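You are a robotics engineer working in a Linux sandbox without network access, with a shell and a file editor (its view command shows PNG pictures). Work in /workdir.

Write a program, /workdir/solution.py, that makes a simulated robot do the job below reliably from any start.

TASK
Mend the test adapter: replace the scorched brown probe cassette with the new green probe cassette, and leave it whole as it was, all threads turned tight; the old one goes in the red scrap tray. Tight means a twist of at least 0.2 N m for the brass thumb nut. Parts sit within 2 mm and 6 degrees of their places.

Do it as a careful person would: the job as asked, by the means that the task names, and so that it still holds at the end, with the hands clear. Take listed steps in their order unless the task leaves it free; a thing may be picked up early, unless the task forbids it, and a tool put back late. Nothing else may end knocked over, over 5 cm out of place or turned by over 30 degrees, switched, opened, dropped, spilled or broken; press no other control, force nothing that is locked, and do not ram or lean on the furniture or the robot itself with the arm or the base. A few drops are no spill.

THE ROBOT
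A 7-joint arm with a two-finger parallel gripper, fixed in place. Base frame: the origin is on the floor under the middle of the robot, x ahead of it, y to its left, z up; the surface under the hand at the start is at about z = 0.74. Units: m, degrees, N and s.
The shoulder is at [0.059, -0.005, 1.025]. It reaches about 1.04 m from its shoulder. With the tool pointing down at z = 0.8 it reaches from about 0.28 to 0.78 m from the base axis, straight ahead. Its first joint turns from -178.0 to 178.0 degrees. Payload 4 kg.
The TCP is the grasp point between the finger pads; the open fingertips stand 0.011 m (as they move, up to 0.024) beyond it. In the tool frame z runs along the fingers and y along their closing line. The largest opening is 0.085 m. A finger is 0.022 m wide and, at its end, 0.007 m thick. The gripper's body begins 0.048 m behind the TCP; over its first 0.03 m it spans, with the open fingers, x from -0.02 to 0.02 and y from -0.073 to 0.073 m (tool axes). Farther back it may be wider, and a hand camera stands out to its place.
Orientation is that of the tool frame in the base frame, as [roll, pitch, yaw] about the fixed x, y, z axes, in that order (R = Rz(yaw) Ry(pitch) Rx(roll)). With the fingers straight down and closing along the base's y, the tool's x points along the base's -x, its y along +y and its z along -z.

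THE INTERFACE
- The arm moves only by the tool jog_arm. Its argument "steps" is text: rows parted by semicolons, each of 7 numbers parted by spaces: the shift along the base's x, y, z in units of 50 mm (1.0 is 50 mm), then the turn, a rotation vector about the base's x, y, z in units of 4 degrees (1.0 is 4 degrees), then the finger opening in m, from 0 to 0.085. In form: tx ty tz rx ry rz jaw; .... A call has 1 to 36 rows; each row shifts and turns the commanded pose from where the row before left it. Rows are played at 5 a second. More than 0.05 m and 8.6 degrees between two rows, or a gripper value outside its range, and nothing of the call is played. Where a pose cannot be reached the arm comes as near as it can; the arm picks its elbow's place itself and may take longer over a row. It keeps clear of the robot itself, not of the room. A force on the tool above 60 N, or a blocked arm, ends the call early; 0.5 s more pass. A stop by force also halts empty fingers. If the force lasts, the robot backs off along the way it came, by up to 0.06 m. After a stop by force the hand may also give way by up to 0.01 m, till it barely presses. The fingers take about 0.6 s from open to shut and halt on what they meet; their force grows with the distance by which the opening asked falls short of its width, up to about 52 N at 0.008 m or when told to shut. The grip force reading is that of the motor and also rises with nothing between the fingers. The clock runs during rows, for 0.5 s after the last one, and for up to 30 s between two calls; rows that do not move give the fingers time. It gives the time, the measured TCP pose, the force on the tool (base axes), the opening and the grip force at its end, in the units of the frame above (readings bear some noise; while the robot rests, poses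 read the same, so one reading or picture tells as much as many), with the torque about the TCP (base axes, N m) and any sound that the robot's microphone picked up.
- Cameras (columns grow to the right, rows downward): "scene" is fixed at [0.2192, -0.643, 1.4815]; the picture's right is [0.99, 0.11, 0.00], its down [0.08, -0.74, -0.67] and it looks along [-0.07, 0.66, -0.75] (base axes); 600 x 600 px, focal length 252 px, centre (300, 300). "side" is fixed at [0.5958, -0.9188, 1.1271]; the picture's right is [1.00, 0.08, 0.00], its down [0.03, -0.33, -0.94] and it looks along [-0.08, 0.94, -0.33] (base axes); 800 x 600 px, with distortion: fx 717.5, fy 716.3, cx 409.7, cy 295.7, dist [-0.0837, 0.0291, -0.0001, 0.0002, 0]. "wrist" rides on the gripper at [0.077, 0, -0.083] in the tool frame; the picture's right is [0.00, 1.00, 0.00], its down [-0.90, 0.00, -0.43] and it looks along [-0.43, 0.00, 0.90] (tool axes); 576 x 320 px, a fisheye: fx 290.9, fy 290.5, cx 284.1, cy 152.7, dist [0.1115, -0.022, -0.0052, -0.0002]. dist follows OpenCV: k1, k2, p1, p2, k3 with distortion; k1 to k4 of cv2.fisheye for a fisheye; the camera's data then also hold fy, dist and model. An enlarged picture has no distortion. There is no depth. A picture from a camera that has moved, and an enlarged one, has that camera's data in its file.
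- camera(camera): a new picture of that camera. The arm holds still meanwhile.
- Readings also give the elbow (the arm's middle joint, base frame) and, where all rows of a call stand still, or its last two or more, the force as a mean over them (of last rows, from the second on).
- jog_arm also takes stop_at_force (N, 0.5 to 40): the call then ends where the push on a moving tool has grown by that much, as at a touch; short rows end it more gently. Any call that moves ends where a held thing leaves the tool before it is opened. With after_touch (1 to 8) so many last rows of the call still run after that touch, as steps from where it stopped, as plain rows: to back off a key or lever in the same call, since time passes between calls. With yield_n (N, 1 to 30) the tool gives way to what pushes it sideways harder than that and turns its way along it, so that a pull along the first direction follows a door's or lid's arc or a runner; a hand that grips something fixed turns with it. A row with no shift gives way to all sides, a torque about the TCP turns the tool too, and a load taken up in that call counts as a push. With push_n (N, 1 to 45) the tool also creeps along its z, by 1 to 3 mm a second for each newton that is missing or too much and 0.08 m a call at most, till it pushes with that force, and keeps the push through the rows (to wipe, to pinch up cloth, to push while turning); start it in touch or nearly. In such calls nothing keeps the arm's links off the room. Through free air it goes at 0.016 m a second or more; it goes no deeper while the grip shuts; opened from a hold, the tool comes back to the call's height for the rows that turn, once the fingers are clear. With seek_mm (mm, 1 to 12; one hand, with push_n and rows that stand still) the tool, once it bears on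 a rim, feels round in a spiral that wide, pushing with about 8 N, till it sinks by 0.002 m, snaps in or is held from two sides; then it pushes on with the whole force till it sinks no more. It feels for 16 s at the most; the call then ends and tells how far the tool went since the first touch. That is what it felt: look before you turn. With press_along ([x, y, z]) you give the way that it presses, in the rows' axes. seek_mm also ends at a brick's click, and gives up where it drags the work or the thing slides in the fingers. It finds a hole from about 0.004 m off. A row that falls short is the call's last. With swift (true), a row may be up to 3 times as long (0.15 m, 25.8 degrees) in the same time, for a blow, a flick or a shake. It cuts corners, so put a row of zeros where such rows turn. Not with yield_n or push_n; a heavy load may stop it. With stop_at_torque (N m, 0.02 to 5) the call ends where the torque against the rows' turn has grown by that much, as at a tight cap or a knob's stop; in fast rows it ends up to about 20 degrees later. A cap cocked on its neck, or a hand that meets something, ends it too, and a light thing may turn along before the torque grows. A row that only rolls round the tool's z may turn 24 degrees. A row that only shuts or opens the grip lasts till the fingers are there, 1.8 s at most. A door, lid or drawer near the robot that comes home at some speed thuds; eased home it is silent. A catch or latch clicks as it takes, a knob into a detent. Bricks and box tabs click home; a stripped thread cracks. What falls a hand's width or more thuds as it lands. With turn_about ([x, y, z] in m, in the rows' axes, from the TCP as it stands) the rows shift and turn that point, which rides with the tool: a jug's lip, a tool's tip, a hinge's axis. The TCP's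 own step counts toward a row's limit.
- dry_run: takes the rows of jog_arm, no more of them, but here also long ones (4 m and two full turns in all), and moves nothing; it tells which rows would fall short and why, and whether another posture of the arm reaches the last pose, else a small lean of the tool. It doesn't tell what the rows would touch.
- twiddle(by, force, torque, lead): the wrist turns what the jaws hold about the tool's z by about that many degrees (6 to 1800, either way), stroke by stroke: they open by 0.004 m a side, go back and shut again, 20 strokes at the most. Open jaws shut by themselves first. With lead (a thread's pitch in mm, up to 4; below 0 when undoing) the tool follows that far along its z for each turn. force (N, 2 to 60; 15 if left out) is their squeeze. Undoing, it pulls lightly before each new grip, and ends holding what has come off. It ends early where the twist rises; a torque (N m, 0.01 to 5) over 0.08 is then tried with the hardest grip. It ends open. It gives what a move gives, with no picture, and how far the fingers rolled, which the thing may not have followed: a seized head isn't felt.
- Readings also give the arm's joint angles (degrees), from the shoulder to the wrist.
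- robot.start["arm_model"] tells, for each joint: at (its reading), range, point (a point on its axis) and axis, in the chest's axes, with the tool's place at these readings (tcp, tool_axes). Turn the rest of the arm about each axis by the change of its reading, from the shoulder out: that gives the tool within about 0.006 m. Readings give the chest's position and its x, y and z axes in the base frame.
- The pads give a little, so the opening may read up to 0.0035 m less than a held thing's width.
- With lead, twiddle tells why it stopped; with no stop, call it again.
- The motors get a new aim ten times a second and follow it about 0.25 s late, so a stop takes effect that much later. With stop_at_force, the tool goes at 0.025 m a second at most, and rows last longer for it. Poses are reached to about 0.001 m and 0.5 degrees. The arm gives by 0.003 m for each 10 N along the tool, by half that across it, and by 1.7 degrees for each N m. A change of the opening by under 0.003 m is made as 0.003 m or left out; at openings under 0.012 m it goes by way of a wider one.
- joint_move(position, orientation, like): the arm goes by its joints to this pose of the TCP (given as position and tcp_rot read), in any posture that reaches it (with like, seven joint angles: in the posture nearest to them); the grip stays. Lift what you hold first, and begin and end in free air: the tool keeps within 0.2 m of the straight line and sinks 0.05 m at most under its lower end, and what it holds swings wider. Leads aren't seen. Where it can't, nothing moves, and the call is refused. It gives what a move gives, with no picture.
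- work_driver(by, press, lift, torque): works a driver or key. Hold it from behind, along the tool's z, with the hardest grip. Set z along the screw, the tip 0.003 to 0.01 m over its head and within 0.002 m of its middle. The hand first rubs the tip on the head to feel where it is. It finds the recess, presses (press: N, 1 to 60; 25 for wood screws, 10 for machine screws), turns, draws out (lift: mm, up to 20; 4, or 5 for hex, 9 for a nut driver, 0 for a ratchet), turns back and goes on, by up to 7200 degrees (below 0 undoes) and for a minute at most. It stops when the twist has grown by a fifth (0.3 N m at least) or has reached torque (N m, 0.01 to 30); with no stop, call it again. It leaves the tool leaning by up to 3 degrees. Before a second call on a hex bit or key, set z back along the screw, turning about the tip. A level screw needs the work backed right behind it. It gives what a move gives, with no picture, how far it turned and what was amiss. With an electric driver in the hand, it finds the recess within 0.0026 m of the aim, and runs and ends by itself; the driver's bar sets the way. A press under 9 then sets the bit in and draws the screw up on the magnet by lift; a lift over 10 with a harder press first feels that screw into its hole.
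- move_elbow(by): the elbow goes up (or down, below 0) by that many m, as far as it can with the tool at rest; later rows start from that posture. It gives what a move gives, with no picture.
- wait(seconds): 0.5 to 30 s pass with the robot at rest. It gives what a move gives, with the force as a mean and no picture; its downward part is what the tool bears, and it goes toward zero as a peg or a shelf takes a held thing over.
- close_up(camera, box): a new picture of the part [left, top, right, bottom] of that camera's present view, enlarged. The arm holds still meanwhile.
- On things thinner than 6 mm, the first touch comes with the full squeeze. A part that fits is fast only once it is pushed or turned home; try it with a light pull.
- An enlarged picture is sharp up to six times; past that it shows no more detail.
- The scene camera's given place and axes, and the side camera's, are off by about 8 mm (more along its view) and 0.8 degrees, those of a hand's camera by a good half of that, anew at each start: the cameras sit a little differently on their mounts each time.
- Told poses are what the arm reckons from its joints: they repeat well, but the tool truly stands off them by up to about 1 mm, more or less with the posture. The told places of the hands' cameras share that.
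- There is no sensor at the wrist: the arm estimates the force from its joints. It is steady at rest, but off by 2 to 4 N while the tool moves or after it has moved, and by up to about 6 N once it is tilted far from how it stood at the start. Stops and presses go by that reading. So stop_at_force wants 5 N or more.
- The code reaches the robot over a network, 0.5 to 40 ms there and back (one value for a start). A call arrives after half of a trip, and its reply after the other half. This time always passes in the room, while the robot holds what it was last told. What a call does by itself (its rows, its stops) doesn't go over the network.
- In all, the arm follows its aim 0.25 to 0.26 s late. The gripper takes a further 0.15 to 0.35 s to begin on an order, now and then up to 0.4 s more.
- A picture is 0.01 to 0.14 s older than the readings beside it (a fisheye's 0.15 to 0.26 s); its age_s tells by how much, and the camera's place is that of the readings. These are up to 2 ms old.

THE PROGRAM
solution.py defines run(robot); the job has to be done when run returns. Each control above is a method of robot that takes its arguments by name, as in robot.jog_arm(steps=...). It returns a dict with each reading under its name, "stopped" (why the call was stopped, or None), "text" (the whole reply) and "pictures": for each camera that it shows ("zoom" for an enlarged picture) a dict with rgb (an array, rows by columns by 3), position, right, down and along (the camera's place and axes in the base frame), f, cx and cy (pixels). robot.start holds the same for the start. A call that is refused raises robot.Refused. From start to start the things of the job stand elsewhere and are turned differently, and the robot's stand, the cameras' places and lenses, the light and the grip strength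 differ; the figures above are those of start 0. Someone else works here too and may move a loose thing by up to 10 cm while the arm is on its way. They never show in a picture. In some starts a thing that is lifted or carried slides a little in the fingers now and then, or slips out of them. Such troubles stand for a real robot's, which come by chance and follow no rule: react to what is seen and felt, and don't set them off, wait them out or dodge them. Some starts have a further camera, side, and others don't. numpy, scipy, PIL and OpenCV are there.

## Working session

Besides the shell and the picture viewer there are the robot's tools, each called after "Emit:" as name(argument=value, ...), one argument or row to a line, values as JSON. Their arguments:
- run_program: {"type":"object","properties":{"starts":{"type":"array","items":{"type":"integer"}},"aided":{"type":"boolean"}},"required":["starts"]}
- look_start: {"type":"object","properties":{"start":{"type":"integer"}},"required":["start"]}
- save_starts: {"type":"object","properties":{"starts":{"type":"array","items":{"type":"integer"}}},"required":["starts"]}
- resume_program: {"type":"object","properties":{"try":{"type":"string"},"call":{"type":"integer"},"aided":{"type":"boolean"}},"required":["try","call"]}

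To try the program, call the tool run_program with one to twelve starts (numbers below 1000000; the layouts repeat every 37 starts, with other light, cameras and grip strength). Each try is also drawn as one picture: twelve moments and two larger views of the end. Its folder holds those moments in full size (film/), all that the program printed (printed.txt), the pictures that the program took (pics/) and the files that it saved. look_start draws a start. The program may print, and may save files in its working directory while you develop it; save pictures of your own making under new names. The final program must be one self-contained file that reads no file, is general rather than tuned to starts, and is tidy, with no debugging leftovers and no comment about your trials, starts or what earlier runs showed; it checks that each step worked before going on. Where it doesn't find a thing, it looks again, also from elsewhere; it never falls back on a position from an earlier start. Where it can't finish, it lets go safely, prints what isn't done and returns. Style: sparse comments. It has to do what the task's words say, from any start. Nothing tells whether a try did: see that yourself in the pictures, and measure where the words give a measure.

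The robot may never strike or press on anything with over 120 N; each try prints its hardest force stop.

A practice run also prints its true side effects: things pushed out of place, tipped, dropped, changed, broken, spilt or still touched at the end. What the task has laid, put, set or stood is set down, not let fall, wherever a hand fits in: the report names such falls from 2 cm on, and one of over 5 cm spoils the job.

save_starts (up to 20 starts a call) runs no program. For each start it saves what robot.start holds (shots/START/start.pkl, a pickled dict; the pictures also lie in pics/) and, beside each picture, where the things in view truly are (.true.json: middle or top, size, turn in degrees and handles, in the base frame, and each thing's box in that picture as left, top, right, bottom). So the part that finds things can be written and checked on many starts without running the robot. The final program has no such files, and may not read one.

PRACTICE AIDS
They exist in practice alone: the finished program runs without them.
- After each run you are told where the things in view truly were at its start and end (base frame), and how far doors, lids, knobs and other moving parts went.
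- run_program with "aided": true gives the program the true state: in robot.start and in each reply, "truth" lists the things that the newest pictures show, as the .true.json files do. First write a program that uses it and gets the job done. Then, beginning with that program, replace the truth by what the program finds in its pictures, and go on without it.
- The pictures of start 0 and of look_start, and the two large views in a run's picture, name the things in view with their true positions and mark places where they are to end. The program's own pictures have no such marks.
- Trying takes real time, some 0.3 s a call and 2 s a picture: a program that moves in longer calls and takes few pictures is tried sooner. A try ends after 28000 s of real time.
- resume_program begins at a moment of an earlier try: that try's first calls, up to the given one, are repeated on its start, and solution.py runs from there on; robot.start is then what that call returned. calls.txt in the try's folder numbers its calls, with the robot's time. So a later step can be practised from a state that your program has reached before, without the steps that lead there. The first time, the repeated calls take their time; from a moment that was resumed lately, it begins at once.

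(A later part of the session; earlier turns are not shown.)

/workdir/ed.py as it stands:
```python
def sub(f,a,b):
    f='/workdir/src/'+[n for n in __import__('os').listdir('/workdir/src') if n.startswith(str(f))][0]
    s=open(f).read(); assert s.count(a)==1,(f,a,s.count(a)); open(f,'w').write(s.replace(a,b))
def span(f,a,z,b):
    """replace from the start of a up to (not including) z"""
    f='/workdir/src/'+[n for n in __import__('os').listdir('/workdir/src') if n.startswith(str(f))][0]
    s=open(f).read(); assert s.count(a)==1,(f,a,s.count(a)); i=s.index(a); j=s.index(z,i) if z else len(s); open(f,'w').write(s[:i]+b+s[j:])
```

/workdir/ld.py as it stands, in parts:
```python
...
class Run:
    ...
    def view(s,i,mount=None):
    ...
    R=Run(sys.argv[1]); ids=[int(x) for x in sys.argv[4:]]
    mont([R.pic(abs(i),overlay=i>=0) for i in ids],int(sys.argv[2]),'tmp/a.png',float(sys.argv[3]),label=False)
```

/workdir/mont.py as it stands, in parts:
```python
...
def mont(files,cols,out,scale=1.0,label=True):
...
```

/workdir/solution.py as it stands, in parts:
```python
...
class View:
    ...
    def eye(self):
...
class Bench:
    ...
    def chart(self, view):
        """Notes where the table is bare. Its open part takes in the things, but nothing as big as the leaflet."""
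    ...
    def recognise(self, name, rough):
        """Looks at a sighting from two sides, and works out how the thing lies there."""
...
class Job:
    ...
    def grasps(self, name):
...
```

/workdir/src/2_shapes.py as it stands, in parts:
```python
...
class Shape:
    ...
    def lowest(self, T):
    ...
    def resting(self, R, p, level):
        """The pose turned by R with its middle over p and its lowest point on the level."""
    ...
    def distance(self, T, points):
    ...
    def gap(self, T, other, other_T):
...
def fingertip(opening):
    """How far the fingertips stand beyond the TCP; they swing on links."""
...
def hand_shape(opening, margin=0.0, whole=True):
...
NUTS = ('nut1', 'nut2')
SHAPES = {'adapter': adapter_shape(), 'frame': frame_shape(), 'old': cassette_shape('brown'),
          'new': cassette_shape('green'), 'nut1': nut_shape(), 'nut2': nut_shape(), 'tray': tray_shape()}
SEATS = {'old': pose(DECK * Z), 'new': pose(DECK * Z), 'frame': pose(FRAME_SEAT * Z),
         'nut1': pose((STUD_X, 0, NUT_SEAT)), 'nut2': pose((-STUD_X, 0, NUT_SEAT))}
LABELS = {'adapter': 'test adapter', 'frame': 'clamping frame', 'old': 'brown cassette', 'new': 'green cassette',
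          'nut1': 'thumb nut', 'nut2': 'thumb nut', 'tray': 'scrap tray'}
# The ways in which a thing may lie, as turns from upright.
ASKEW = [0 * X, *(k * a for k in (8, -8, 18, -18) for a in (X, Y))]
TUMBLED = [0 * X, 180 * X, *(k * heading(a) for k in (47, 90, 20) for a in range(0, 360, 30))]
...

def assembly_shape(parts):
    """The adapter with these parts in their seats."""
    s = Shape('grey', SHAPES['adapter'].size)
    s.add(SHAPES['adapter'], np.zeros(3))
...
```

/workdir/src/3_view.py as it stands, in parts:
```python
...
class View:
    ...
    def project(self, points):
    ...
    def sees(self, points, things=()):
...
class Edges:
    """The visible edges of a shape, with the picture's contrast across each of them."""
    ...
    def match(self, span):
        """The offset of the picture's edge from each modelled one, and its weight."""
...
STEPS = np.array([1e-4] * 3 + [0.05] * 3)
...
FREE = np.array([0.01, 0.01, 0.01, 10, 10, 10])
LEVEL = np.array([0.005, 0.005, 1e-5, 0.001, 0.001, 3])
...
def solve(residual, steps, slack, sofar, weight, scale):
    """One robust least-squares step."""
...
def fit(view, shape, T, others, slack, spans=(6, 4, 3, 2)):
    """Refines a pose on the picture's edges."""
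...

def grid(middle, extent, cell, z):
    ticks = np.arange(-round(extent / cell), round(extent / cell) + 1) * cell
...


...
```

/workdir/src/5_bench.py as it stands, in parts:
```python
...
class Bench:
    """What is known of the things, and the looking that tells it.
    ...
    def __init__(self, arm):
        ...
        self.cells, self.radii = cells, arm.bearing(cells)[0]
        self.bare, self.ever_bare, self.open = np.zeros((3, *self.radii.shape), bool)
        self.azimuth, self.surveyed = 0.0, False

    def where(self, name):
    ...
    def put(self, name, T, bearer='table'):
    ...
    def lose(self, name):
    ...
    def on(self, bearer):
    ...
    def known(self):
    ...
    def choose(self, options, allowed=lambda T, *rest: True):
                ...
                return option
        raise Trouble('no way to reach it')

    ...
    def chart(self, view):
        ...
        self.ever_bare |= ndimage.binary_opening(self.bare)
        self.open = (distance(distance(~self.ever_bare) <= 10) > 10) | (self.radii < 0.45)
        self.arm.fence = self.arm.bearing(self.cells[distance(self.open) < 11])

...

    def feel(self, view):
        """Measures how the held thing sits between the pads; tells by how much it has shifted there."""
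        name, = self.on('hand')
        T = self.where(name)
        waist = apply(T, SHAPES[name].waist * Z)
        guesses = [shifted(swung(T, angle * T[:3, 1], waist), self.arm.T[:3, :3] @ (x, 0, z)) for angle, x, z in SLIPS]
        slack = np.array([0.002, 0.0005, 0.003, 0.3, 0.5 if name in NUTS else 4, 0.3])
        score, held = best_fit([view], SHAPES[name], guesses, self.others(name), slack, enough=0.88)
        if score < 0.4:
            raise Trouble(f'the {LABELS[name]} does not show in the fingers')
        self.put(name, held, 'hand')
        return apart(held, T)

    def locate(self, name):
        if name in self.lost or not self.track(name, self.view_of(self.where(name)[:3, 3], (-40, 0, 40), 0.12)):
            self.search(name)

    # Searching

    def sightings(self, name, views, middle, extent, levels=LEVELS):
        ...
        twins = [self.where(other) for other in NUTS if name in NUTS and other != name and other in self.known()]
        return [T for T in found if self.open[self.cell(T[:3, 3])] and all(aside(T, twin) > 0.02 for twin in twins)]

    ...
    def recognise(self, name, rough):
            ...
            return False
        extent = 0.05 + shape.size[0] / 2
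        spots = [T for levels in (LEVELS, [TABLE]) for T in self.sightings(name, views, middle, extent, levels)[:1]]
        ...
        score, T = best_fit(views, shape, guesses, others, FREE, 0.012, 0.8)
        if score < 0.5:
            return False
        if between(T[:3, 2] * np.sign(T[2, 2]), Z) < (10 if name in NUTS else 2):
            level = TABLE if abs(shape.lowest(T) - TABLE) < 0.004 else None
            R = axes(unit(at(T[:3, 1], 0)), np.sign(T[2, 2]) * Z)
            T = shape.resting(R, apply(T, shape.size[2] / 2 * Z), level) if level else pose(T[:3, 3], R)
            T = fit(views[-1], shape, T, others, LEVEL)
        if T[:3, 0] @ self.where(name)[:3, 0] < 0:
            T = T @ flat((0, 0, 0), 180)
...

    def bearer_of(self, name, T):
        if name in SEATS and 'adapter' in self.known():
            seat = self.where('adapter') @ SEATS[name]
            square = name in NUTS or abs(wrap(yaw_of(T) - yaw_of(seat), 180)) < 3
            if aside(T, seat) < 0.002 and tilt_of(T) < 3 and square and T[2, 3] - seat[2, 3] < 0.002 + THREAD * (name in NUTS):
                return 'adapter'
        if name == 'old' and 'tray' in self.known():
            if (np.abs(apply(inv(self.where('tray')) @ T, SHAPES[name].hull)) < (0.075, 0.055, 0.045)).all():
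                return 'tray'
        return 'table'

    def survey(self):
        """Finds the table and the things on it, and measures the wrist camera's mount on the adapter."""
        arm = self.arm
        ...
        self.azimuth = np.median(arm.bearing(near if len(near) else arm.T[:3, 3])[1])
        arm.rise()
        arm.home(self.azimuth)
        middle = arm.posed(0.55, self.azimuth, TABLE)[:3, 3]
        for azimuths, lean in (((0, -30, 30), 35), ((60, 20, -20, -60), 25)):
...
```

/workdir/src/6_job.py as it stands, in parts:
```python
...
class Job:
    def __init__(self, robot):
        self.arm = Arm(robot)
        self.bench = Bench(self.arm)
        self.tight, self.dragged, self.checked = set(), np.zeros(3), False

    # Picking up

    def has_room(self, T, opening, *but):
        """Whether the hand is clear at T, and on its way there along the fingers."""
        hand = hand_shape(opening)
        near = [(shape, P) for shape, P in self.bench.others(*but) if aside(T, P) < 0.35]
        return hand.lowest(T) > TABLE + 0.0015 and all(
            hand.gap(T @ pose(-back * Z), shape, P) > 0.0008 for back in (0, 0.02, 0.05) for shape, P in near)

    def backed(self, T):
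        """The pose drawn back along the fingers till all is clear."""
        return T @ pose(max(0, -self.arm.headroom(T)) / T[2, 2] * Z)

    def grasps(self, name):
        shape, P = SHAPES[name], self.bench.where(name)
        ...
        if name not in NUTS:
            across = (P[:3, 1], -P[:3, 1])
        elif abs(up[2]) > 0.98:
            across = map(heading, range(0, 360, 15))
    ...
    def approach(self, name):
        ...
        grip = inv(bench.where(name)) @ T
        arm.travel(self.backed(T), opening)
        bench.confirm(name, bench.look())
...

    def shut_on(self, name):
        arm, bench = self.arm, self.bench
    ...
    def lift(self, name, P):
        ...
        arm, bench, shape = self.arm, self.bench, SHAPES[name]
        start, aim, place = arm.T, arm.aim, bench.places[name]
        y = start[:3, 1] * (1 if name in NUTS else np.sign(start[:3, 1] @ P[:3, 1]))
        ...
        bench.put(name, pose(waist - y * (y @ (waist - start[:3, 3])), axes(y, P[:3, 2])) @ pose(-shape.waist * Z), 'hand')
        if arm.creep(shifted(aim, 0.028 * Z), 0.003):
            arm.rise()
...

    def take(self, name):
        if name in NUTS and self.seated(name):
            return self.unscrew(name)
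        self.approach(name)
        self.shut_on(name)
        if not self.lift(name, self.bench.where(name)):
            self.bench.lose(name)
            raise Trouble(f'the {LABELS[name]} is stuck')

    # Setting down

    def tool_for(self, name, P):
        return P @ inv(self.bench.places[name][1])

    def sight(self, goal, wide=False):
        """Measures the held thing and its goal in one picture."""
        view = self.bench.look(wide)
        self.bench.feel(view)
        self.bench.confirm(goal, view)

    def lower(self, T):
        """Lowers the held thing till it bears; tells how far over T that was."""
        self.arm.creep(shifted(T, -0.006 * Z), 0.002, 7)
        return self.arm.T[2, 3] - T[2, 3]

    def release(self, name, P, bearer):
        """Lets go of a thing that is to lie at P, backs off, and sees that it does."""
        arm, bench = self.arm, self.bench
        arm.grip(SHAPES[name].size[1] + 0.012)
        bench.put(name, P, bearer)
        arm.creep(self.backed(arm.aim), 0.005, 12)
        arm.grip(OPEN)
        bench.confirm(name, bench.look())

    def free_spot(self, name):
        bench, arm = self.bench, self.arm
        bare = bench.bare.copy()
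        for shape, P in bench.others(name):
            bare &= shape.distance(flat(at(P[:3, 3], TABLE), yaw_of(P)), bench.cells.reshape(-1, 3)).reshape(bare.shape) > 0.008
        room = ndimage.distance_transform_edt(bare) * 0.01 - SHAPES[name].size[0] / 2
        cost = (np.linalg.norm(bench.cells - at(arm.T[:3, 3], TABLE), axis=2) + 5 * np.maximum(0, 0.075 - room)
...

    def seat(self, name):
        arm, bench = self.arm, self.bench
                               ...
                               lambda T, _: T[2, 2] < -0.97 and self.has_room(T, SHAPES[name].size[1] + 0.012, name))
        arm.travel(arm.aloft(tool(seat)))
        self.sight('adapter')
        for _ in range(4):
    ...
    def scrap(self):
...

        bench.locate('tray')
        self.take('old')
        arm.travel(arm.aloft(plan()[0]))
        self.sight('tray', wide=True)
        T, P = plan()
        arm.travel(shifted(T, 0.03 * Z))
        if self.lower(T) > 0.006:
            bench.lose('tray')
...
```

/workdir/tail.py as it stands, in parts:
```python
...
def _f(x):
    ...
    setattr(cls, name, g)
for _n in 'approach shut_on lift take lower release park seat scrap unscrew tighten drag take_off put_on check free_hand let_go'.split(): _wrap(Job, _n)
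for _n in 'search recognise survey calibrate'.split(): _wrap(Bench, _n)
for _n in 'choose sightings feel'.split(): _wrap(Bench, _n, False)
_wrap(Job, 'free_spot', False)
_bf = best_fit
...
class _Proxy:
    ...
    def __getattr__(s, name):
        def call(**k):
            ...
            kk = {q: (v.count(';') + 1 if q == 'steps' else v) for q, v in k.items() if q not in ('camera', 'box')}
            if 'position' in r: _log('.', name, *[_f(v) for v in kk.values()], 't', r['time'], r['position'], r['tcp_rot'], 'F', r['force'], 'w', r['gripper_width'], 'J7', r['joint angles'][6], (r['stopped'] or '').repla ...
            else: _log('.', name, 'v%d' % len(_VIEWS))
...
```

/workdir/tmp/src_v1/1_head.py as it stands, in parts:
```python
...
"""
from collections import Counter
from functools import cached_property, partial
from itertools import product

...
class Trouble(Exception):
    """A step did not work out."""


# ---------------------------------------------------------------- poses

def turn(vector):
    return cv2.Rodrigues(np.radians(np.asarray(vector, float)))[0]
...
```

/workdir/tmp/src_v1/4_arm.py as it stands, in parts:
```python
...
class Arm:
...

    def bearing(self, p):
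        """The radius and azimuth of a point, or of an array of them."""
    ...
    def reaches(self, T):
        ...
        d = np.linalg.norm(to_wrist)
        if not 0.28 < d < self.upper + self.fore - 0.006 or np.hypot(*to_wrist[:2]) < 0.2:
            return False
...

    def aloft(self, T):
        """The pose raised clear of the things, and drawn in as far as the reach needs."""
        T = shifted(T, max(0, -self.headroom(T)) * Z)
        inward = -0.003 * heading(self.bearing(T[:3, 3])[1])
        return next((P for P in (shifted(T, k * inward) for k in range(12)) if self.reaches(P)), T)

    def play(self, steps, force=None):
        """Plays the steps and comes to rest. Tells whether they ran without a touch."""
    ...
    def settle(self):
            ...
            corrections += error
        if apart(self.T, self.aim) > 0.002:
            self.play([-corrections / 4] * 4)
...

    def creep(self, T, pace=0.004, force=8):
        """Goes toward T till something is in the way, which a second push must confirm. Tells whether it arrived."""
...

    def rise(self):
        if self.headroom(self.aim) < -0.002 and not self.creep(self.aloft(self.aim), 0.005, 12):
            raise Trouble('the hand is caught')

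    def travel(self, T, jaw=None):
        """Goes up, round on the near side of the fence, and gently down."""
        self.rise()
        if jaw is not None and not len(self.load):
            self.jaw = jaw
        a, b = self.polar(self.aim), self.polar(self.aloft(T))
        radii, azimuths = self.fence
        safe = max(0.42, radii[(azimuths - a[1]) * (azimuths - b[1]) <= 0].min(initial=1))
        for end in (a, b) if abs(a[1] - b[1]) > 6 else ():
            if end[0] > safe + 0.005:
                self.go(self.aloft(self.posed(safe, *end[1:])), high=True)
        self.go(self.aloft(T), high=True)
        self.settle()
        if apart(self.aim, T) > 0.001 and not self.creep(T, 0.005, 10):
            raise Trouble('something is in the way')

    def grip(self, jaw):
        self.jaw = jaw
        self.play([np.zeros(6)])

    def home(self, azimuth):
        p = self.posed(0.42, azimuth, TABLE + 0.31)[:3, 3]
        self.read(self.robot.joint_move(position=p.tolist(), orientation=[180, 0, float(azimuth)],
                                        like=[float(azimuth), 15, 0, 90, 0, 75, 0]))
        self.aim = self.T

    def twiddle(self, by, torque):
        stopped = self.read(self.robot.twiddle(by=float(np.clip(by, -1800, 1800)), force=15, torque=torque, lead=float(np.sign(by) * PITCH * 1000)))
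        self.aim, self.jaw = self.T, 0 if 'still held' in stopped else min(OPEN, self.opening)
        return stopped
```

```bash
cd /workdir && sed -n '722,840p' runs/015_start9/log.txt | grep "jog_arm\|choose" | sed 's/^ *//' | cut -c1-125 | head -60
```

```text
< choose . = [<-0.0065 0.2508 0.9070 y48.9 t0.0>] (0.0s)
. jog_arm 13 t 1111.6 [0.4728, -0.0799, 0.9542] [171.6, -5.7, 45.3] F [-2.0, 1.3, -1.0] w 0.0853 J7 47.8  
. jog_arm 31 t 1118.6 [-0.0069, 0.2504, 0.9075] [179.9, -0.3, 48.4] F [-0.8, 1.6, 0.6] w 0.0853 J7 -68.3  
. jog_arm 3 t 1119.7 [-0.0069, 0.2503, 0.9074] [179.9, -0.3, 48.9] F [-0.8, 0.9, 0.2] w 0.0853 J7 -67.8  
< choose . = [<-0.0065 0.2508 0.9070 y160.9 t0.0>] (0.0s)
. jog_arm 17 t 1122.5 [-0.0064, 0.2507, 0.9083] [-180.0, -0.2, 123.3] F [-1.0, 2.0, 1.8] w 0.0853 J7 -3.3  {'out of reach, ap
. jog_arm 3 t 1128.1 [-0.0065, 0.2507, 0.9084] [-180.0, -0.2, 123.2] F [-1.0, 1.9, 2.0] w 0.0853 J7 -3.4  
< choose . = [<0.4651 0.5155 0.9600 y1.8 t0.0>] (0.0s)
. jog_arm 22 t 1133.0 [0.3195, 0.3299, 0.9598] [180.0, 0.0, -35.8] F [-1.4, 2.7, 0.6] w 0.0853 J7 -94.1  
. jog_arm 10 t 1135.6 [0.465, 0.5163, 0.9597] [-180.0, 0.0, -35.7] F [-1.3, 1.4, 1.3] w 0.0853 J7 -91.2  
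< choose . = [<0.4651 0.5155 0.9600 y101.8 t0.0>] (0.0s)
. jog_arm 15 t 1139.2 [0.4653, 0.5159, 0.9595] [-179.8, -0.1, 64.2] F [-1.4, 0.8, 1.4] w 0.0853 J7 4.0  
< choose . = [<0.4411 0.4795 0.8870 y-4.5 t0.0>] (0.0s)
. jog_arm 16 t 1144.2 [0.4416, 0.4794, 0.8872] [180.0, 0.1, -41.9] F [-0.4, 1.4, 0.6] w 0.0853 J7 -97.1  
< choose . = [<0.4411 0.4795 0.8870 y107.5 t0.0>] (0.0s)
. jog_arm 17 t 1148.1 [0.4413, 0.4795, 0.8869] [179.8, -0.1, 70.0] F [-0.2, 3.2, 1.4] w 0.0853 J7 2.3  
. jog_arm 19 t 1155.5 [0.5022, 0.08, 1.071] [-156.8, -27.3, -32.8] F [1.1, 4.6, 0.8] w 0.0853 J7 -35.1  
. jog_arm 10 t 1158.2 [0.4037, 0.291, 1.0708] [-157.0, -27.3, -3.1] F [-0.5, 3.3, -0.4] w 0.0853 J7 -35.2  
. jog_arm 10 t 1160.8 [0.2118, 0.4234, 1.0706] [-156.9, -27.1, 27.2] F [-0.6, 0.8, -0.6] w 0.0853 J7 -32.3  
< choose . = [<0.4405 0.4788 0.8970 y-4.5 t0.0>] (0.0s)
. jog_arm 13 t 1169.4 [0.4403, 0.4781, 0.8978] [-179.7, 0.0, -41.8] F [-0.3, 1.4, 1.2] w 0.0853 J7 -99.9  
< choose . = [<0.4405 0.4788 0.8970 y107.5 t0.0>] (0.0s)
. jog_arm 17 t 1173.4 [0.4404, 0.4785, 0.8982] [179.9, 0.0, 70.0] F [-1.4, 0.3, 1.7] w 0.0853 J7 0.5  
< choose . = [<0.7065 0.6103 0.8707 y-17.7 t-35.0>] (0.0s)
. jog_arm 18 t 1180.7 [0.7071, 0.6096, 0.8728] [-145.1, 1.9, -49.5] F [-0.9, 2.5, 1.2] w 0.0853 J7 -97.6  
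. jog_arm 6 t 1182.4 [0.7068, 0.6099, 0.8728] [-145.1, 1.9, -49.4] F [-0.9, 2.8, 0.8] w 0.0853 J7 -97.6  
. jog_arm 7 t 1184.3 [0.7072, 0.6098, 0.8744] [-152.2, 21.8, -82.2] F [1.6, 2.8, 0.6] w 0.0853 J7 -133.8  
< choose . = [<0.7562 0.4577 0.9380 y-26.4 t-30.0>] (0.0s)
. jog_arm 8 t 1186.4 [0.7565, 0.4577, 0.9394] [-150.1, 1.9, -59.7] F [0.5, 2.9, -0.2] w 0.0853 J7 -99.1  
< choose . = [<0.7562 0.4577 0.9380 y93.0 t-30.0>] (0.0s)
. jog_arm 17 t 1190.4 [0.7567, 0.4582, 0.9399] [169.7, -28.5, 54.4] F [0.1, 3.2, 2.0] w 0.0853 J7 7.4  
. jog_arm 6 t 1192.1 [0.7569, 0.4581, 0.94] [169.7, -28.5, 54.3] F [0.1, 3.3, 1.9] w 0.0853 J7 7.4  
. jog_arm 7 t 1194.0 [0.7575, 0.4576, 0.9417] [-169.3, -28.2, 11.7] F [-0.5, 4.0, 0.7] w 0.0853 J7 -27.9  
. jog_arm 16 t 1197.7 [0.4112, 0.2312, 0.9419] [-169.3, -28.4, 11.6] F [-2.1, 2.1, 0.0] w 0.0853 J7 -42.1  
. jog_arm 19 t 1202.1 [-0.0146, 0.4142, 1.0706] [-164.2, -19.7, 60.1] F [-1.4, 0.3, 1.9] w 0.0853 J7 -35.8  
. jog_arm 4 t 1203.4 [-0.0202, 0.4436, 1.0711] [-164.2, -19.7, 60.0] F [0.1, 1.1, 1.7] w 0.0853 J7 -50.2  
. jog_arm 4 t 1204.8 [-0.0149, 0.4143, 1.0711] [-164.2, -19.7, 60.0] F [-1.9, 2.1, -1.3] w 0.0853 J7 -36.1  
. jog_arm 12 t 1207.7 [0.2685, 0.3652, 1.0705] [-164.1, -19.6, 20.1] F [-0.1, 3.0, 2.8] w 0.0853 J7 -35.5  
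. jog_arm 4 t 1209.0 [0.2831, 0.3922, 1.071] [-164.1, -19.6, 20.1] F [2.0, 1.4, 1.5] w 0.0853 J7 -44.0  
. jog_arm 13 t 1212.2 [0.4826, 0.157, 1.071] [-163.9, -19.6, -20.0] F [-0.3, 2.0, 1.2] w 0.0853 J7 -40.0  
. jog_arm 4 t 1213.6 [0.454, 0.1466, 1.0711] [-163.9, -19.6, -20.0] F [0.8, 3.2, 1.7] w 0.0853 J7 -35.9  
. jog_arm 12 t 1216.5 [0.4558, -0.1405, 1.0708] [-163.9, -19.8, -59.9] F [-1.5, 3.5, 1.2] w 0.0853 J7 -36.8  
. jog_arm 4 t 1217.8 [0.4841, -0.151, 1.0711] [-163.9, -19.8, -60.0] F [-0.5, 2.5, -0.2] w 0.0853 J7 -37.7  
< choose . = [<0.4405 0.4818 0.8870 y-4.3 t0.0>] (0.0s)
. jog_arm 4 t 1227.0 [0.4557, -0.1411, 1.0709] [-163.9, -19.8, -60.0] F [-0.2, 2.5, 1.1] w 0.0853 J7 -36.7  
. jog_arm 21 t 1231.7 [0.3206, 0.3308, 0.8883] [-179.9, -0.3, -41.9] F [0.9, 2.2, 0.7] w 0.0853 J7 -110.1  
. jog_arm 9 t 1234.0 [0.4406, 0.4819, 0.8882] [-179.9, -0.3, -41.9] F [-1.0, 1.7, 1.7] w 0.0853 J7 -105.2  
< choose . = [<0.4405 0.4818 0.8870 y107.7 t0.0>] (0.0s)
. jog_arm 17 t 1238.0 [0.4407, 0.4822, 0.8882] [179.8, 0.0, 70.1] F [-0.9, 3.1, 2.5] w 0.0853 J7 -3.5  
! choose Trouble('no way to reach it')
< choose . = [<0.7200 0.5910 0.8707 y-19.2 t-35.0>] (0.0s)
. jog_arm 18 t 1245.1 [0.7201, 0.5909, 0.8724] [-145.3, 1.8, -51.0] F [1.6, 2.9, 1.7] w 0.0853 J7 -100.7  
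< choose . = [<0.7200 0.5910 0.8707 y102.9 t-35.0>] (0.0s)
. jog_arm 17 t 1249.0 [0.7203, 0.5914, 0.8721] [167.3, -33.0, 64.1] F [0.7, 4.0, 1.1] w 0.0853 J7 7.1  
. jog_arm 3 t 1251.9 [0.7203, 0.5914, 0.8723] [167.3, -33.0, 64.0] F [0.7, 4.0, 1.1] w 0.0853 J7 7.1  
```

```bash
cd /workdir && cp -r src tmp/src_v2 && python3 - <<'EOF'
from ed import *
sub(1,'''from collections import Counter
''','''from collections import Counter
from contextlib import suppress
''')
sub(1,'''    """A step did not work out."""
''','''    """A step did not work out."""


class NoWay(Trouble):
    """No pose of the hand serves."""
''')
span(2,"ASKEW = [","\n\ndef assembly_shape",'''UPRIGHT = [0 * X]
ASKEW = [k * a for k in (8, -8, 18, -18, 30, -30) for a in (X, Y)] + [k * X for k in (42, -42, 55, -55, 70, -70, 90)]
TOPPLED = [k * X for k in (180, -90, 160, -160, 130, -130)] + [k * Y for k in (165, -165, 45, -45, 90, -90)]
TUMBLED = [180 * X, *(k * heading(a) for k in (47, 90, 20) for a in range(0, 360, 30))]
TILTS = {'adapter': UPRIGHT, 'tray': UPRIGHT, 'frame': UPRIGHT + ASKEW,
         **dict.fromkeys(('old', 'new'), UPRIGHT + TOPPLED + ASKEW), **dict.fromkeys(NUTS, UPRIGHT + TUMBLED)}
''')
# arm
span(4,"    def __init__(self, robot):","    def bearing",'''    def __init__(self, robot):
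        model = robot.start['arm_model']
        base, shoulder, _, elbow, _, wrist, _ = np.array(model['point'])
        links = [elbow - shoulder, wrist - elbow, model['tcp'] - wrist]
        self.robot, self.jaw, self.load, self.cramped = robot, OPEN, np.zeros((0, 3)), False
        self.shoulder = at(base, shoulder[2]) + robot.start['chest position']
        self.upper, self.fore, self.hand = np.linalg.norm(links, axis=1)
        self.read(robot.start)
        self.aim, self.fence = self.T, np.zeros((2, 0))

    def read(self, reply):
        """Takes the readings; tells why the call ended early, if it did."""
        self.T = pose(reply['position'], Rotation.from_euler('xyz', reply['tcp_rot'], degrees=True).as_matrix())
        self.opening, self.joints = reply['gripper_width'], reply['joint angles']
        short = any(key.startswith('out of reach') for key in reply)
        self.cramped |= short
        return reply['stopped'] or 'the arm falls short' * short

''')
sub(4,"np.hypot(*to_wrist[:2]) < 0.2:","np.hypot(*to_wrist[:2]) < 0.2 or self.bearing(T[:3, 3])[0] < 0.29:")
span(4,"    def aloft(self, T):","    def play",'''    def aloft(self, T):
        """The pose raised clear of the things, and moved in or out as far as the reach needs."""
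        T = shifted(T, max(0, -self.headroom(T)) * Z)
        outward = 0.003 * heading(self.bearing(T[:3, 3])[1])
        return next(filter(self.reaches, (shifted(T, k * outward) for k in sorted(range(-20, 60), key=abs))), T)

''')
span(4,"        if apart(self.T, self.aim) > 0.002:","    def creep",'''        if np.abs(step(self.T, self.aim) / RESOLUTION).max() > 4:
            self.play([-corrections / 4] * 4)
            self.aim, self.cramped = self.T, True
            raise Trouble('the arm does not get there')

''')
span(4,"    def rise(self):","    def grip",'''    def rise(self):
        """Goes straight up, clear of the things."""
        for T in (shifted(self.aim, 0.03 * Z), self.aloft(self.aim)):
            if self.headroom(self.aim) < -0.002 and self.reaches(T) and not self.creep(T, 0.005, 12):
                raise Trouble('the hand is caught')

    def descend(self, T):
        """Comes straight down on T from aloft; tells whether it arrived."""
        self.go(self.aloft(T))
        self.settle()
        return all(self.creep(P, 0.005) for P in (shifted(T, 0.03 * Z), T) if P[2, 3] < self.aim[2, 3])

    def travel(self, T, jaw=None):
        """Goes up, and round on the near side of the fence to the pose aloft over T."""
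        self.rise()
        if jaw is not None and not len(self.load):
            self.jaw = jaw
        a = self.polar(self.aim)
        if self.cramped or abs(wrap(self.joints[6] - a[3])) > 30 and not len(self.load):
            self.home(a[1])
        a, b = self.polar(self.aim), self.polar(self.aloft(T))
        radii, azimuths = self.fence
        safe = max(0.42, radii[(azimuths - a[1]) * (azimuths - b[1]) <= 0].min(initial=1))
        for end in (a, b) if abs(a[1] - b[1]) > 6 else ():
            if end[0] > safe + 0.005:
                self.go(self.aloft(self.posed(safe, *end[1:])), high=True)
        self.go(self.aloft(T), high=True)
        self.settle()

''')
span(4,"    def home(self, azimuth):",None,'''    def home(self, azimuth):
        """Takes up a plain posture, high over the table."""
        with suppress(Trouble):
            self.go(self.aloft(at_height(self.aim, max(self.aim[2, 3], TABLE + 0.28))))
        p = self.posed(0.42, azimuth, TABLE + 0.31)[:3, 3]
        self.cramped = False
        stopped = self.read(self.robot.joint_move(position=p.tolist(), orientation=[180, 0, float(azimuth)],
                                                  like=[float(azimuth), 15, 0, 90, 0, 75, 0]))
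        self.aim = self.T
        if stopped:
            raise Trouble(stopped)

    def twiddle(self, by, torque):
        stopped = self.read(self.robot.twiddle(by=float(np.clip(by, -1800, 1800)), force=15, torque=torque,
                                               lead=float(np.sign(by) * PITCH * 1000)))
        self.aim, self.jaw = self.T, 0 if 'still held' in stopped else min(OPEN, self.opening)
        return stopped
''')
# bench
sub(5,"self.bare, self.ever_bare, self.open = np.zeros((3, *self.radii.shape), bool)","self.bare, self.ever_bare, self.top, self.open = np.zeros((4, *self.radii.shape), bool)")
sub(5,"raise Trouble('no way to reach it')","raise NoWay('no way to reach it')")
sub(5,'''        self.open = (distance(distance(~self.ever_bare) <= 10) > 10) | (self.radii < 0.45)
''','''        self.top = distance(distance(~self.ever_bare) <= 10) > 10
        self.open = self.top | (self.radii < 0.45)
''')
sub(5,"if self.open[self.cell(T[:3, 3])] and all(","if self.top[self.cell(T[:3, 3])] and all(")
span(5,"    def feel(self, view):","    def locate",'''    def feel(self, view):
        """Measures how the held thing sits between the pads; tells by how much it has shifted there."""
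        name, = self.on('hand')
        T, tool = self.where(name), self.arm.T[:3, :3]
        waist = apply(T, SHAPES[name].waist * Z)
        y = tool[:, 1] * (1 if name in NUTS else np.sign(tool[:, 1] @ T[:3, 1]))
        skew = rotvec(axes(y, T[:3, 2]) @ T[:3, :3].T)
        shares = np.linspace(1, 0, 1 if name in NUTS else 1 + int(np.linalg.norm(skew) / 2))
        guesses = [shifted(swung(swung(T, share * skew, waist), angle * y, waist), tool @ (x, 0, z))
                   for angle, x, z in SLIPS for share in shares]
        slack = np.array([0.002, 0.0005, 0.003, 0.3, 0.5 if name in NUTS else 4, 0.3])
        score, held = best_fit([view], SHAPES[name], guesses, self.others(name), slack, enough=0.88)
        if score < 0.4:
            raise Trouble(f'the {LABELS[name]} does not show in the fingers')
        self.put(name, held, 'hand')
        return apart(held, T)

''')
span(5,"        if between(T[:3, 2] * np.sign(T[2, 2]), Z)","        if T[:3, 0] @ self.where",'''        if between(T[:3, 2] * np.sign(T[2, 2]), Z) < (10 if name in NUTS else 2):
            R = axes(unit(at(T[:3, 1], 0)), np.sign(T[2, 2]) * Z)
            on_table = abs(shape.lowest(T) - TABLE) < 0.004 and self.bearer_of(name, T) == 'table'
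            T = shape.resting(R, apply(T, shape.size[2] / 2 * Z), TABLE) if on_table else pose(T[:3, 3], R)
            T = fit(views[-1], shape, T, others, LEVEL)
''')
span(5,"    def bearer_of","    def survey",'''    def bearer_of(self, name, T):
        if name in SEATS and 'adapter' in self.known():
            seat = self.where('adapter') @ SEATS[name]
            square = name in NUTS or abs(wrap(yaw_of(T) - yaw_of(seat), 180)) < 3
            down = T[2, 3] - seat[2, 3] < 0.002 + THREAD * (name in NUTS)
            if aside(T, seat) < 0.002 and tilt_of(T) < (8 if name in NUTS else 3) and square and down:
                return 'adapter'
        if name in SEATS and 'tray' in self.known():
            if (np.abs(apply(inv(self.where('tray')) @ T, SHAPES[name].hull)) < (0.075, 0.055, 0.045)).all():
                return 'tray'
        return 'table'

''')
# job
span(6,"    def has_room","    def grasps",'''    def has_room(self, T, opening, *but):
        """Whether the hand is clear at T, and on its way down to it."""
        hand = hand_shape(opening)
        near = [(shape, P) for shape, P in self.bench.others(*but) if aside(T, P) < 0.35]
        return hand.lowest(T) > TABLE + 0.0015 and all(
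            hand.gap(shifted(T, up * Z), shape, P) > 0.0008 for up in (0, 0.02, 0.05) for shape, P in near)

''')
sub(6,"            across = (P[:3, 1], -P[:3, 1])\n","            across = (P[:3, 1], -P[:3, 1]) if abs(P[2, 1]) < 0.7 else ()\n")
span(6,"        arm.travel(self.backed(T), opening)","    def shut_on",'''        arm.travel(T, opening)
        bench.confirm(name, bench.look())
        if not arm.descend(bench.where(name) @ grip):
            bench.lose(name)
            raise Trouble(f'the fingers do not get round the {LABELS[name]}')
        arm.settle()

''')
span(6,"        start, aim, place = arm.T","        if arm.creep(shifted(aim, 0.028",'''        aim, y, place = arm.aim, arm.T[:3, 1], bench.places[name]
        bench.put(name, shifted(P, y * (y @ (arm.T[:3, 3] - apply(P, shape.waist * Z)))), 'hand')
''')
span(6,"    def take(self, name):","    # Setting down",'''    def take(self, name):
        if name in NUTS and self.seated(name):
            return self.unscrew(name)
        try:
            self.approach(name)
        except NoWay:
            if not self.seated(name):
                self.dislodge(name)
            raise
        self.shut_on(name)
        if not self.lift(name, self.bench.where(name)):
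            self.bench.lose(name)
            raise Trouble(f'the {LABELS[name]} is stuck')

    def pushes(self, name, length):
        """Poses of the shut fingers behind a thing, each with a way along which it would come to lie better."""
        arm, bench, shape = self.arm, self.bench, SHAPES[name]
        P, others, backs = bench.where(name), bench.others(name), np.arange(0, 0.12, 0.002)
        middle, top = apply(P, shape.size[2] / 2 * Z), apply(P, shape.hull)[:, 2].max()
        for way in map(heading, range(0, 360, 15)):
            gaps = [min(shape.gap(shifted(P, k * length * way), *other) for other in others) for k in (0, 0.3, 0.6, 1)]
            if min(gaps[1:]) < min(gaps[0] - 0.002, 0.003) or not bench.top[bench.cell(middle + 0.13 * way)]:
                continue
            cost = 20 * max(0, arm.bearing(middle + length * way)[0] - 0.65) - 100 * min(gaps[-1], 0.04)
            cost += 10 * (way @ P[:3, 2]) * (name in ('old', 'new'))
            for z in top - np.array([0.007, 0.005, 0.011, 0.016]):
                line = at(middle, z) - np.outer(backs, way)
                near = np.min([shape.distance(P, line + up * Z) for up in (0, top - z)], axis=0) < 0.015
                tip = line[min(np.flatnonzero(near).max(initial=0) + 1, len(line) - 1)]
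                for roll, lean in product(range(-90, 91, 30), range(0, 46, 15)):
                    T = arm.posed(*arm.bearing(tip), z, roll, 0, -lean) @ pose(-fingertip(0) * Z)
                    yield cost + 100 * abs(top - z - 0.007) + 10 * np.linalg.norm(tip - middle), T, way

    def dislodge(self, name):
        """Pushes a thing that cannot be gripped as it lies off what it leans on, or over onto its foot."""
        arm, bench, length = self.arm, self.bench, 0.055

        def allowed(T, way):
            sweep = [shifted(T, k * length * way) for k in (0.3, 0.6, 1)]
            return self.has_room(T, 0) and all(arm.reaches(P) and self.has_room(P, 0, name) for P in sweep)

        T, way = bench.choose(self.pushes(name, length), allowed)
        arm.travel(T, 0)
        bench.lose(name)
        if arm.descend(T):
            arm.creep(shifted(T, length * way), 0.003)
            arm.creep(shifted(arm.aim, -0.005 * way))
        arm.rise()

''')
sub(6,"        arm.creep(self.backed(arm.aim), 0.005, 12)\n        arm.grip(OPEN)\n","        arm.rise()\n        arm.grip(OPEN)\n")
span(6,"    def free_spot","    def seat(self",'''    def free_spots(self, name):
        """Bare places on the table with room round them for a thing, the best first, with their costs."""
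        bench, cells = self.bench, self.bench.cells.reshape(-1, 3)
        bare = bench.bare.ravel().copy()
        for shape, P in bench.others(name):
            bare &= shape.distance(flat(at(P[:3, 3], TABLE), yaw_of(P)), cells) > 0.008
        room = ndimage.distance_transform_edt(bare.reshape(bench.bare.shape)).ravel() * 0.01 - SHAPES[name].size[0] / 2
        cost = (np.linalg.norm(cells - at(self.arm.T[:3, 3], TABLE), axis=1) + 5 * np.maximum(0, 0.075 - room)
                + 3 * np.maximum(0, np.abs(bench.radii.ravel() - 0.52) - 0.08) + 10 * (room < 0.025))
        for _ in range(25):
            i = cost.argmin()
            if cost[i] < 10:
                yield 10 * cost[i], cells[i]
                cost[np.linalg.norm(cells - cells[i], axis=1) < 0.04] = 10

    def park(self, name):
        """Sets the held thing on a free place of the table, as near upright as the grip allows."""
        arm, bench, shape = self.arm, self.bench, SHAPES[name]

        def options():
            for (cost, spot), tilt in product(self.free_spots(name), (0, 90, 180)):
                azimuth = arm.bearing(spot)[1]
                for yaw, spin in product((90, -90), (0, 180)) if tilt == 90 else product(range(0, 360, 15), (0,)):
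                    P = shape.resting(turn((azimuth + yaw) * Z) @ turn(tilt * Y) @ turn(spin * Z), spot, TABLE)
                    T = self.tool_for(name, P)
                    if T[2, 2] < -0.5:
                        yield cost + tilt / 5, T, P

        for _ in range(6):
            T, P = bench.choose(options(), lambda T, _: self.has_room(T, shape.size[1] + 0.012, name))
            arm.travel(T)
            slid = bench.feel(bench.look(wide=True)) > 0.003
            around = np.linalg.norm(bench.cells - at(P[:3, 3], TABLE), axis=2) < shape.size[0] / 2 + 0.025
            if not slid and bench.bare[around].all():
                if arm.descend(shifted(T, 0.012 * Z)) and self.lower(T) < 0.008:
                    return self.release(name, P, 'table')
                bench.bare[around] = False
        raise Trouble('there is no free place on the table')

''')
sub(6,"        arm.travel(arm.aloft(tool(seat)))\n","        arm.travel(tool(seat))\n")
sub(6,"        arm.travel(arm.aloft(plan()[0]))\n","        arm.travel(plan()[0])\n")
sub(6,"        arm.travel(shifted(T, 0.03 * Z))\n        if self.lower(T) > 0.006:","        if not arm.descend(shifted(T, 0.012 * Z)) or self.lower(T) > 0.006:")
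sub(6,"        arm.creep(self.backed(arm.aim), 0.005, 12)\n        bench.locate","        bench.locate")
EOF
grep -n "backed\|free_spot\b" src/*.py; sed -i "s/_wrap(Job, 'free_spot', False)//; s/for _n in 'approach shut_on/for _n in 'dislodge approach shut_on/" tail.py; grep -n "_wrap" tail.py | cut -c1-200
```

```text
21:def _wrap(cls, name, enter=True):
35:for _n in 'dislodge approach shut_on lift take lower release park seat scrap unscrew tighten drag take_off put_on check free_hand let_go'.split(): _wrap(Job, _n)
36:for _n in 'search recognise survey calibrate'.split(): _wrap(Bench, _n)
37:for _n in 'choose sightings feel'.split(): _wrap(Bench, _n, False)
```

```bash
cd /workdir && cat > stress.py <<'EOF'


# ======== development: let things fall on purpose ========
_take = Job.take
_rng = [None]
_dropped = Counter()
def _take2(self, name):
    _take(self, name)
    arm, bench = self.arm, self.bench
    if _rng[0] is None: _rng[0] = np.random.default_rng([_SEED, int(abs(arm.T[0, 3]) * 1e4)])
    rng = _rng[0]
    key = (name, self.seated('new'))
    if _dropped[key] or rng.random() > _P: return
    _dropped[key] += 1
    for _ in range(200):
        about = bench.where('adapter')[:3, 3] if rng.random() < 0.6 else bench.where('tray')[:3, 3] if rng.random() < 0.3 else arm.T[:3, 3]
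        p = about + rng.uniform(-0.13, 0.13, 3)
        r, az = arm.bearing(p)
        c = arm.polar(arm.aim)
        lean = rng.uniform(-1, 1, 2) * rng.choice([0, 0, 15, 35])
        T = arm.aloft(arm.posed(r, az, TABLE, np.clip(c[3] + rng.uniform(-60, 60), -130, 130), *lean))
        if arm.reaches(T) and ndimage.distance_transform_edt(bench.top)[bench.cell(p)] > 13: break
    else: return
    arm.travel(T)
    _log('DROP', name, _f(T), _f(lean))
    arm.jaw = OPEN
    arm.go(shifted(arm.aim, 0.015 * heading(rng.uniform(0, 360))), 0.006)
    bench.lose(name)
    raise Trouble('let fall on purpose')
Job.take = _take2
EOF
cat > build.sh <<'EOF'
#!/bin/bash
cd /workdir
if [ "$1" = final ]; then cat src/*.py > solution.py
elif [ "$1" = stress ]; then cat src/*.py tail.py stress.py > solution.py; echo "_SEED, _P = $2, $3" >> solution.py
else cat src/*.py tail.py > solution.py; fi
python3 -m pyflakes solution.py 2>/dev/null; python3 -c "import ast;ast.parse(open('solution.py').read())" && wc -l solution.py
EOF
sed -i "s/'J7', r\['joint angles'\]\[6\]/'J3', r['joint angles'][2], 'J7', r['joint angles'][6]/" tail.py
./build.sh && python3 - <<'EOF'
import sys; sys.path.insert(0,'/workdir')
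import importlib, time
exec(open('/workdir/dev.py').read()) if False else None
from ld import *
R=Run('015_start9')
class Rb: start=pickle.load(open('shots/9/start.pkl','rb'))
j=Job(Rb); b=j.bench
for n,T in R.V[49]['things'].items():
    if n=='adapter': b.put(n,T)
for n,T in R.V[49]['things'].items():
    if n!='adapter': b.put(n,T,'adapter' if n=='new' else 'table')
for i in (47,48,51,52,53): b.chart(R.view(i))
b.places['frame']=('table',np.eye(4)); b.lose('frame')
vs=[R.view(49),R.view(50)]
it=iter(vs)
b.view_of=lambda *a,**k: next(it)
t=time.time()
print(b.recognise('frame',flat((0.4381,0.4735,0.74),156)),time.time()-t)
P=b.where('frame'); print(apply(P,0.005*Z),yaw_of(P),tilt_of(P))
try: print(b.choose(j.grasps('frame'),lambda T,o: j.has_room(T,o) and j.has_room(T,0.054,'frame')))
except Trouble as e: print(e)
print(time.time()-t)
class A(Exception): pass
def tr(T,jaw=None): print('travel',j.arm.polar(T).round(3),T[:3,3]); raise A
j.arm.travel=tr
ch=b.choose
def c2(*a): r=ch(*a); print(r[1]); return r
b.choose=c2
try: j.dislodge('frame')
except A: pass
print(time.time()-t)
EOF
```

```text
1551 solution.py
True 4.673309564590454
[0.4416 0.4739 0.7594] -29.85342125026731 49.2121375208823
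no way to reach it
4.673573017120361
[-1.  0.  0.]
travel [ 0.657 46.137  0.801  0.    -0.    -0.   ] [0.5156 0.4739 0.8007]
5.193120241165161
```

```bash
cd /workdir && cat > t_rec.py <<'EOF'
"""offline recognise: python3 t_rec.py run name v1 v2 x y"""
import sys
from ld import *
run,name,a,c=sys.argv[1],sys.argv[2],int(sys.argv[3]),int(sys.argv[4])
R=Run(run); st=int(run.split('start')[1])%37
class Rb: start=pickle.load(open(f'shots/{st}/start.pkl','rb'))
j=Job(Rb); b=j.bench
th=R.V[a]['things']
b.places={}
for n in ['adapter']+[n for n in th if n!='adapter']:
    if n in th: b.put(n,th[n],b.bearer_of(n,th[n]))
b.top[:]=True
b.places[name]=('table',np.eye(4)); b.lose(name)
vs=[R.view(a),R.view(c)]; it=iter(vs)
b.view_of=lambda *a,**k: next(it)
import __main__, dev
g=Bench.recognise.__globals__; bf=g['best_fit']
def bf2(views,shape,guesses,others,slack,reach=0,enough=.85):
    out=[]
    for i,T in enumerate(guesses):
        s,P=bf(views,shape,[T],others,slack,reach,enough); out.append((s,i,P))
    for s,i,P in sorted(out,key=lambda o:-o[0])[:6]: print('%.2f'%s,i,apply(P,shape.size[2]/2*Z).round(4),round(yaw_of(P)),round(tilt_of(P),1),'low %.4f'%shape.lowest(P))
    return bf(views,shape,guesses,others,slack,reach,enough)
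g['best_fit']=bf2
ok=b.recognise(name,flat((float(sys.argv[5]),float(sys.argv[6]),0.74),0))
P=b.where(name); print(ok,apply(P,SHAPES[name].size[2]/2*Z),yaw_of(P),tilt_of(P)); print('truth',R.V[c]['truth'].get(name[:3] if name in NUTS else name))
ims=[]
for v in vs:
    im=v.picture['rgb'][:,:,::-1].copy()
    e=Edges(v,SHAPES[name],P,b.others(name),2)
    if e.count:
        o,w=e.match(2)
        for p,oo,ww in zip(e.uv,o,w): cv2.circle(im,tuple(np.round(p*16).astype(int)),16,(0,255,0) if abs(oo)<1.3 and ww>0.2 else (0,0,255),-1,cv2.LINE_AA,4)
    ims.append(im)
mont(ims,2,'tmp/a.png',1,label=False)
EOF
python3 t_rec.py 015_start9 frame 49 50 0.438 0.4735; cat dev.py | head -20
```

```text
0.53 28 [0.4368 0.4731 0.7452] 150 46.7 low 0.7219
0.53 29 [0.4368 0.4731 0.7452] 150 46.7 low 0.7219
0.48 38 [0.4479 0.4901 0.7438] 150 90.5 low 0.7163
0.48 39 [0.4479 0.4901 0.7438] 150 90.5 low 0.7163
0.47 18 [0.444  0.4847 0.7581] 150 15.2 low 0.7453
0.47 19 [0.444  0.4847 0.7581] 150 15.2 low 0.7453
True [0.4368 0.4731 0.7452] -29.79988808102565 46.70081713783672
truth [([0.44, 0.476, 0.764], -30.0, 49)]
import glob,pickle,cv2,numpy as np
src=''.join(open(f).read() for f in sorted(glob.glob('/workdir/src/*.py')))
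exec(compile(src,'core','exec'))
from mont import mont
np.set_printoptions(precision=4,suppress=True,linewidth=200)
def draw(view,things,extra=(),scale=1):
    im=view.picture['rgb'][:,:,::-1].copy()
    if scale!=1: im=cv2.resize(im,None,fx=scale,fy=scale,interpolation=cv2.INTER_CUBIC)
    for i,(sh,T) in enumerate(things):
        e=Edges(view,sh,T,[t for j,t in enumerate(things) if j!=i]+list(extra),2)
        if not e.count: continue
        o,w=e.match(2)
        for p,oo,ww in zip(e.uv,o,w):
            cv2.circle(im,tuple(np.round(((p+0.5)*scale-0.5)*16).astype(int)),16,(0,160,0) if abs(oo)<1.3 and ww>0.2 else (0,0,255),-1,cv2.LINE_AA,4)
    return im
NAMES={'grey test adapter':'adapter','green probe cassette':'new','blue clamping frame':'frame','scorched brown probe cassette':'old','red scrap tray':'tray'}
def tposes(truth):
    out={}
    for n,v in truth.items():
        v=[t for t in v if 'centre' in t]
```

View /workdir/tmp/a.png

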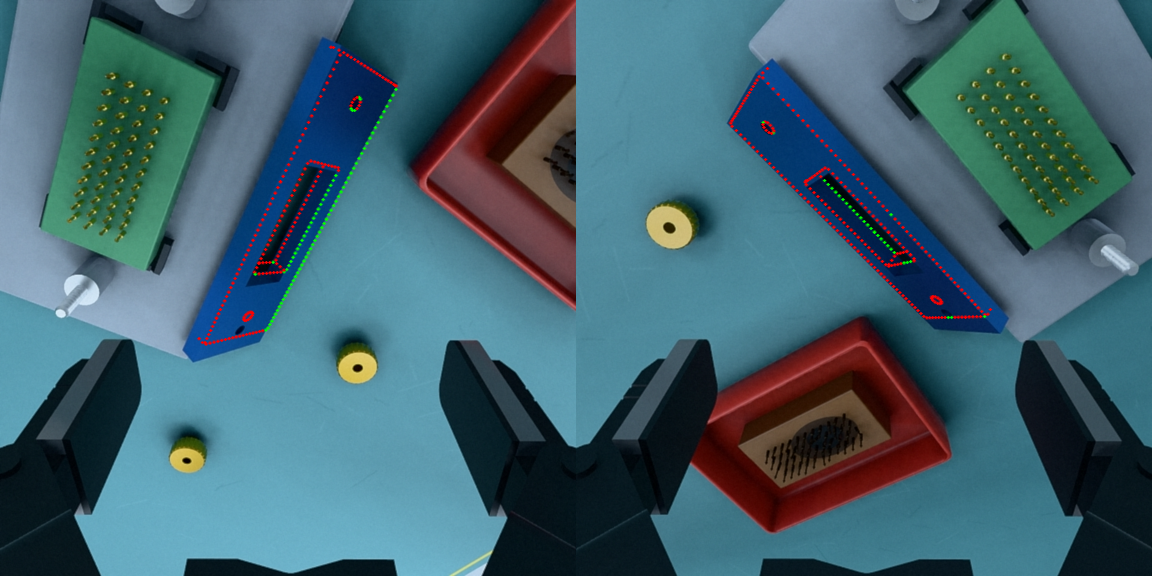

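```bash
cd /workdir && python3 - <<'EOF'
from ed import *
sub(3,'''def grid(middle, extent, cell, z):''','''COMPASS = np.array([heading(a)[:2] for a in range(0, 360, 15)]).T


def extent_of(view, shape, middle):
    """How far the patch of the shape's colour round a point reaches in each direction of the picture."""
    mask = ndimage.binary_opening(view.mask(shape.colour), iterations=2)
    radius = view.focal[0] * (0.5 * np.linalg.norm(shape.size) + 0.004) / np.linalg.norm(middle - view.eye)
    labels, count = ndimage.label(mask)
    v, u = np.nonzero(mask)
    uv, label = np.c_[u, v], labels[v, u]
    near = np.bincount(label, np.linalg.norm(uv - view.project(middle), axis=1) < radius, count + 1)
    uv = uv[(near > np.maximum(0.1 * near.max(), 0.6 * np.bincount(label, None, count + 1)))[label]]
    return (uv @ COMPASS).max(0) if len(uv) else None


def cover(views, extents, shape, T, others):
    """Moves a pose till the shape's outline has these extents. Gives what they are still off by, and the pose."""
    rim, sofar = shape.edges[:, :3] + shape.edges[:, 9:10] * shape.edges[:, 6:9], np.zeros(6)
    for scale in (80, 40, 20, 10, 6, 4, 4):
        seen = [rim[view.sees(apply(T, rim), others * (scale < 20))] for view in views]
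        if min(map(len, seen)) == 0:
            return np.inf, T

        def residual(d):
            return np.ravel([(view.project(apply(nudged(T, d), points)) @ COMPASS).max(0) - extent
                             for view, points, extent in zip(views, seen, extents)])

        d = solve(residual, STEPS, FREE * (3, 3, 3, 0.5, 0.5, 1), 0 * sofar, 0.1, scale)
        T = nudged(T, d)
    return np.abs(residual(np.zeros(6))).mean(), T


def grid(middle, extent, cell, z):''')
span(5,"        extent = 0.05 + shape.size[0] / 2","        if score < 0.5:\n            return False\n        if between",'''        spots = self.sightings(name, views, middle, 0.05 + shape.size[0] / 2)[:1]
        lift = pose(shape.size[2] / 2 * Z)
        guesses = [T @ lift @ pose(R=turn(tilt)) @ inv(lift) for T in spots for tilt in TILTS[name]]
        extents = [extent_of(view, shape, apply(T, lift[:3, 3])) for T in spots for view in views]
        if name != 'adapter' and all(extent is not None for extent in extents):
            covers = [cover(views, extents, shape, T, others) for T in guesses]
            guesses = guesses[:1] + [T for _, T in sorted(covers, key=lambda c: c[0])]
        score, T = best_fit(views, shape, guesses, others, FREE, 0.006, 0.8)
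''')
sub(3,"rim, sofar = shape.edges[:, :3] + shape.edges[:, 9:10] * shape.edges[:, 6:9], np.zeros(6)","rim = shape.edges[:, :3] + shape.edges[:, 9:10] * shape.edges[:, 6:9]")
sub(3,"0 * sofar, 0.1, scale)","np.zeros(6), 0.1, scale)")
EOF
time python3 t_rec.py 015_start9 frame 49 50 0.438 0.4735; grep -n "recognise nut" -A4 runs/014_start32/log.txt | cut -c1-170 | head
```

```text
0.93 1 [0.4392 0.4761 0.7635] 150 49.1 low 0.7398
0.93 2 [0.4392 0.4761 0.7635] 150 49.1 low 0.7398
0.93 3 [0.4392 0.4761 0.7635] 150 49.1 low 0.7398
0.93 4 [0.4392 0.4761 0.7635] 150 49.1 low 0.7398
0.93 5 [0.4392 0.4761 0.7635] 150 49.1 low 0.7398
0.93 6 [0.4392 0.4761 0.7635] 150 49.1 low 0.7398
True [0.4392 0.4761 0.7635] -29.866151553621712 49.140890413999756
truth [([0.44, 0.476, 0.764], -30.0, 49)]
real	0m3.541s
user	0m5.689s
sys	0m0.176s
```

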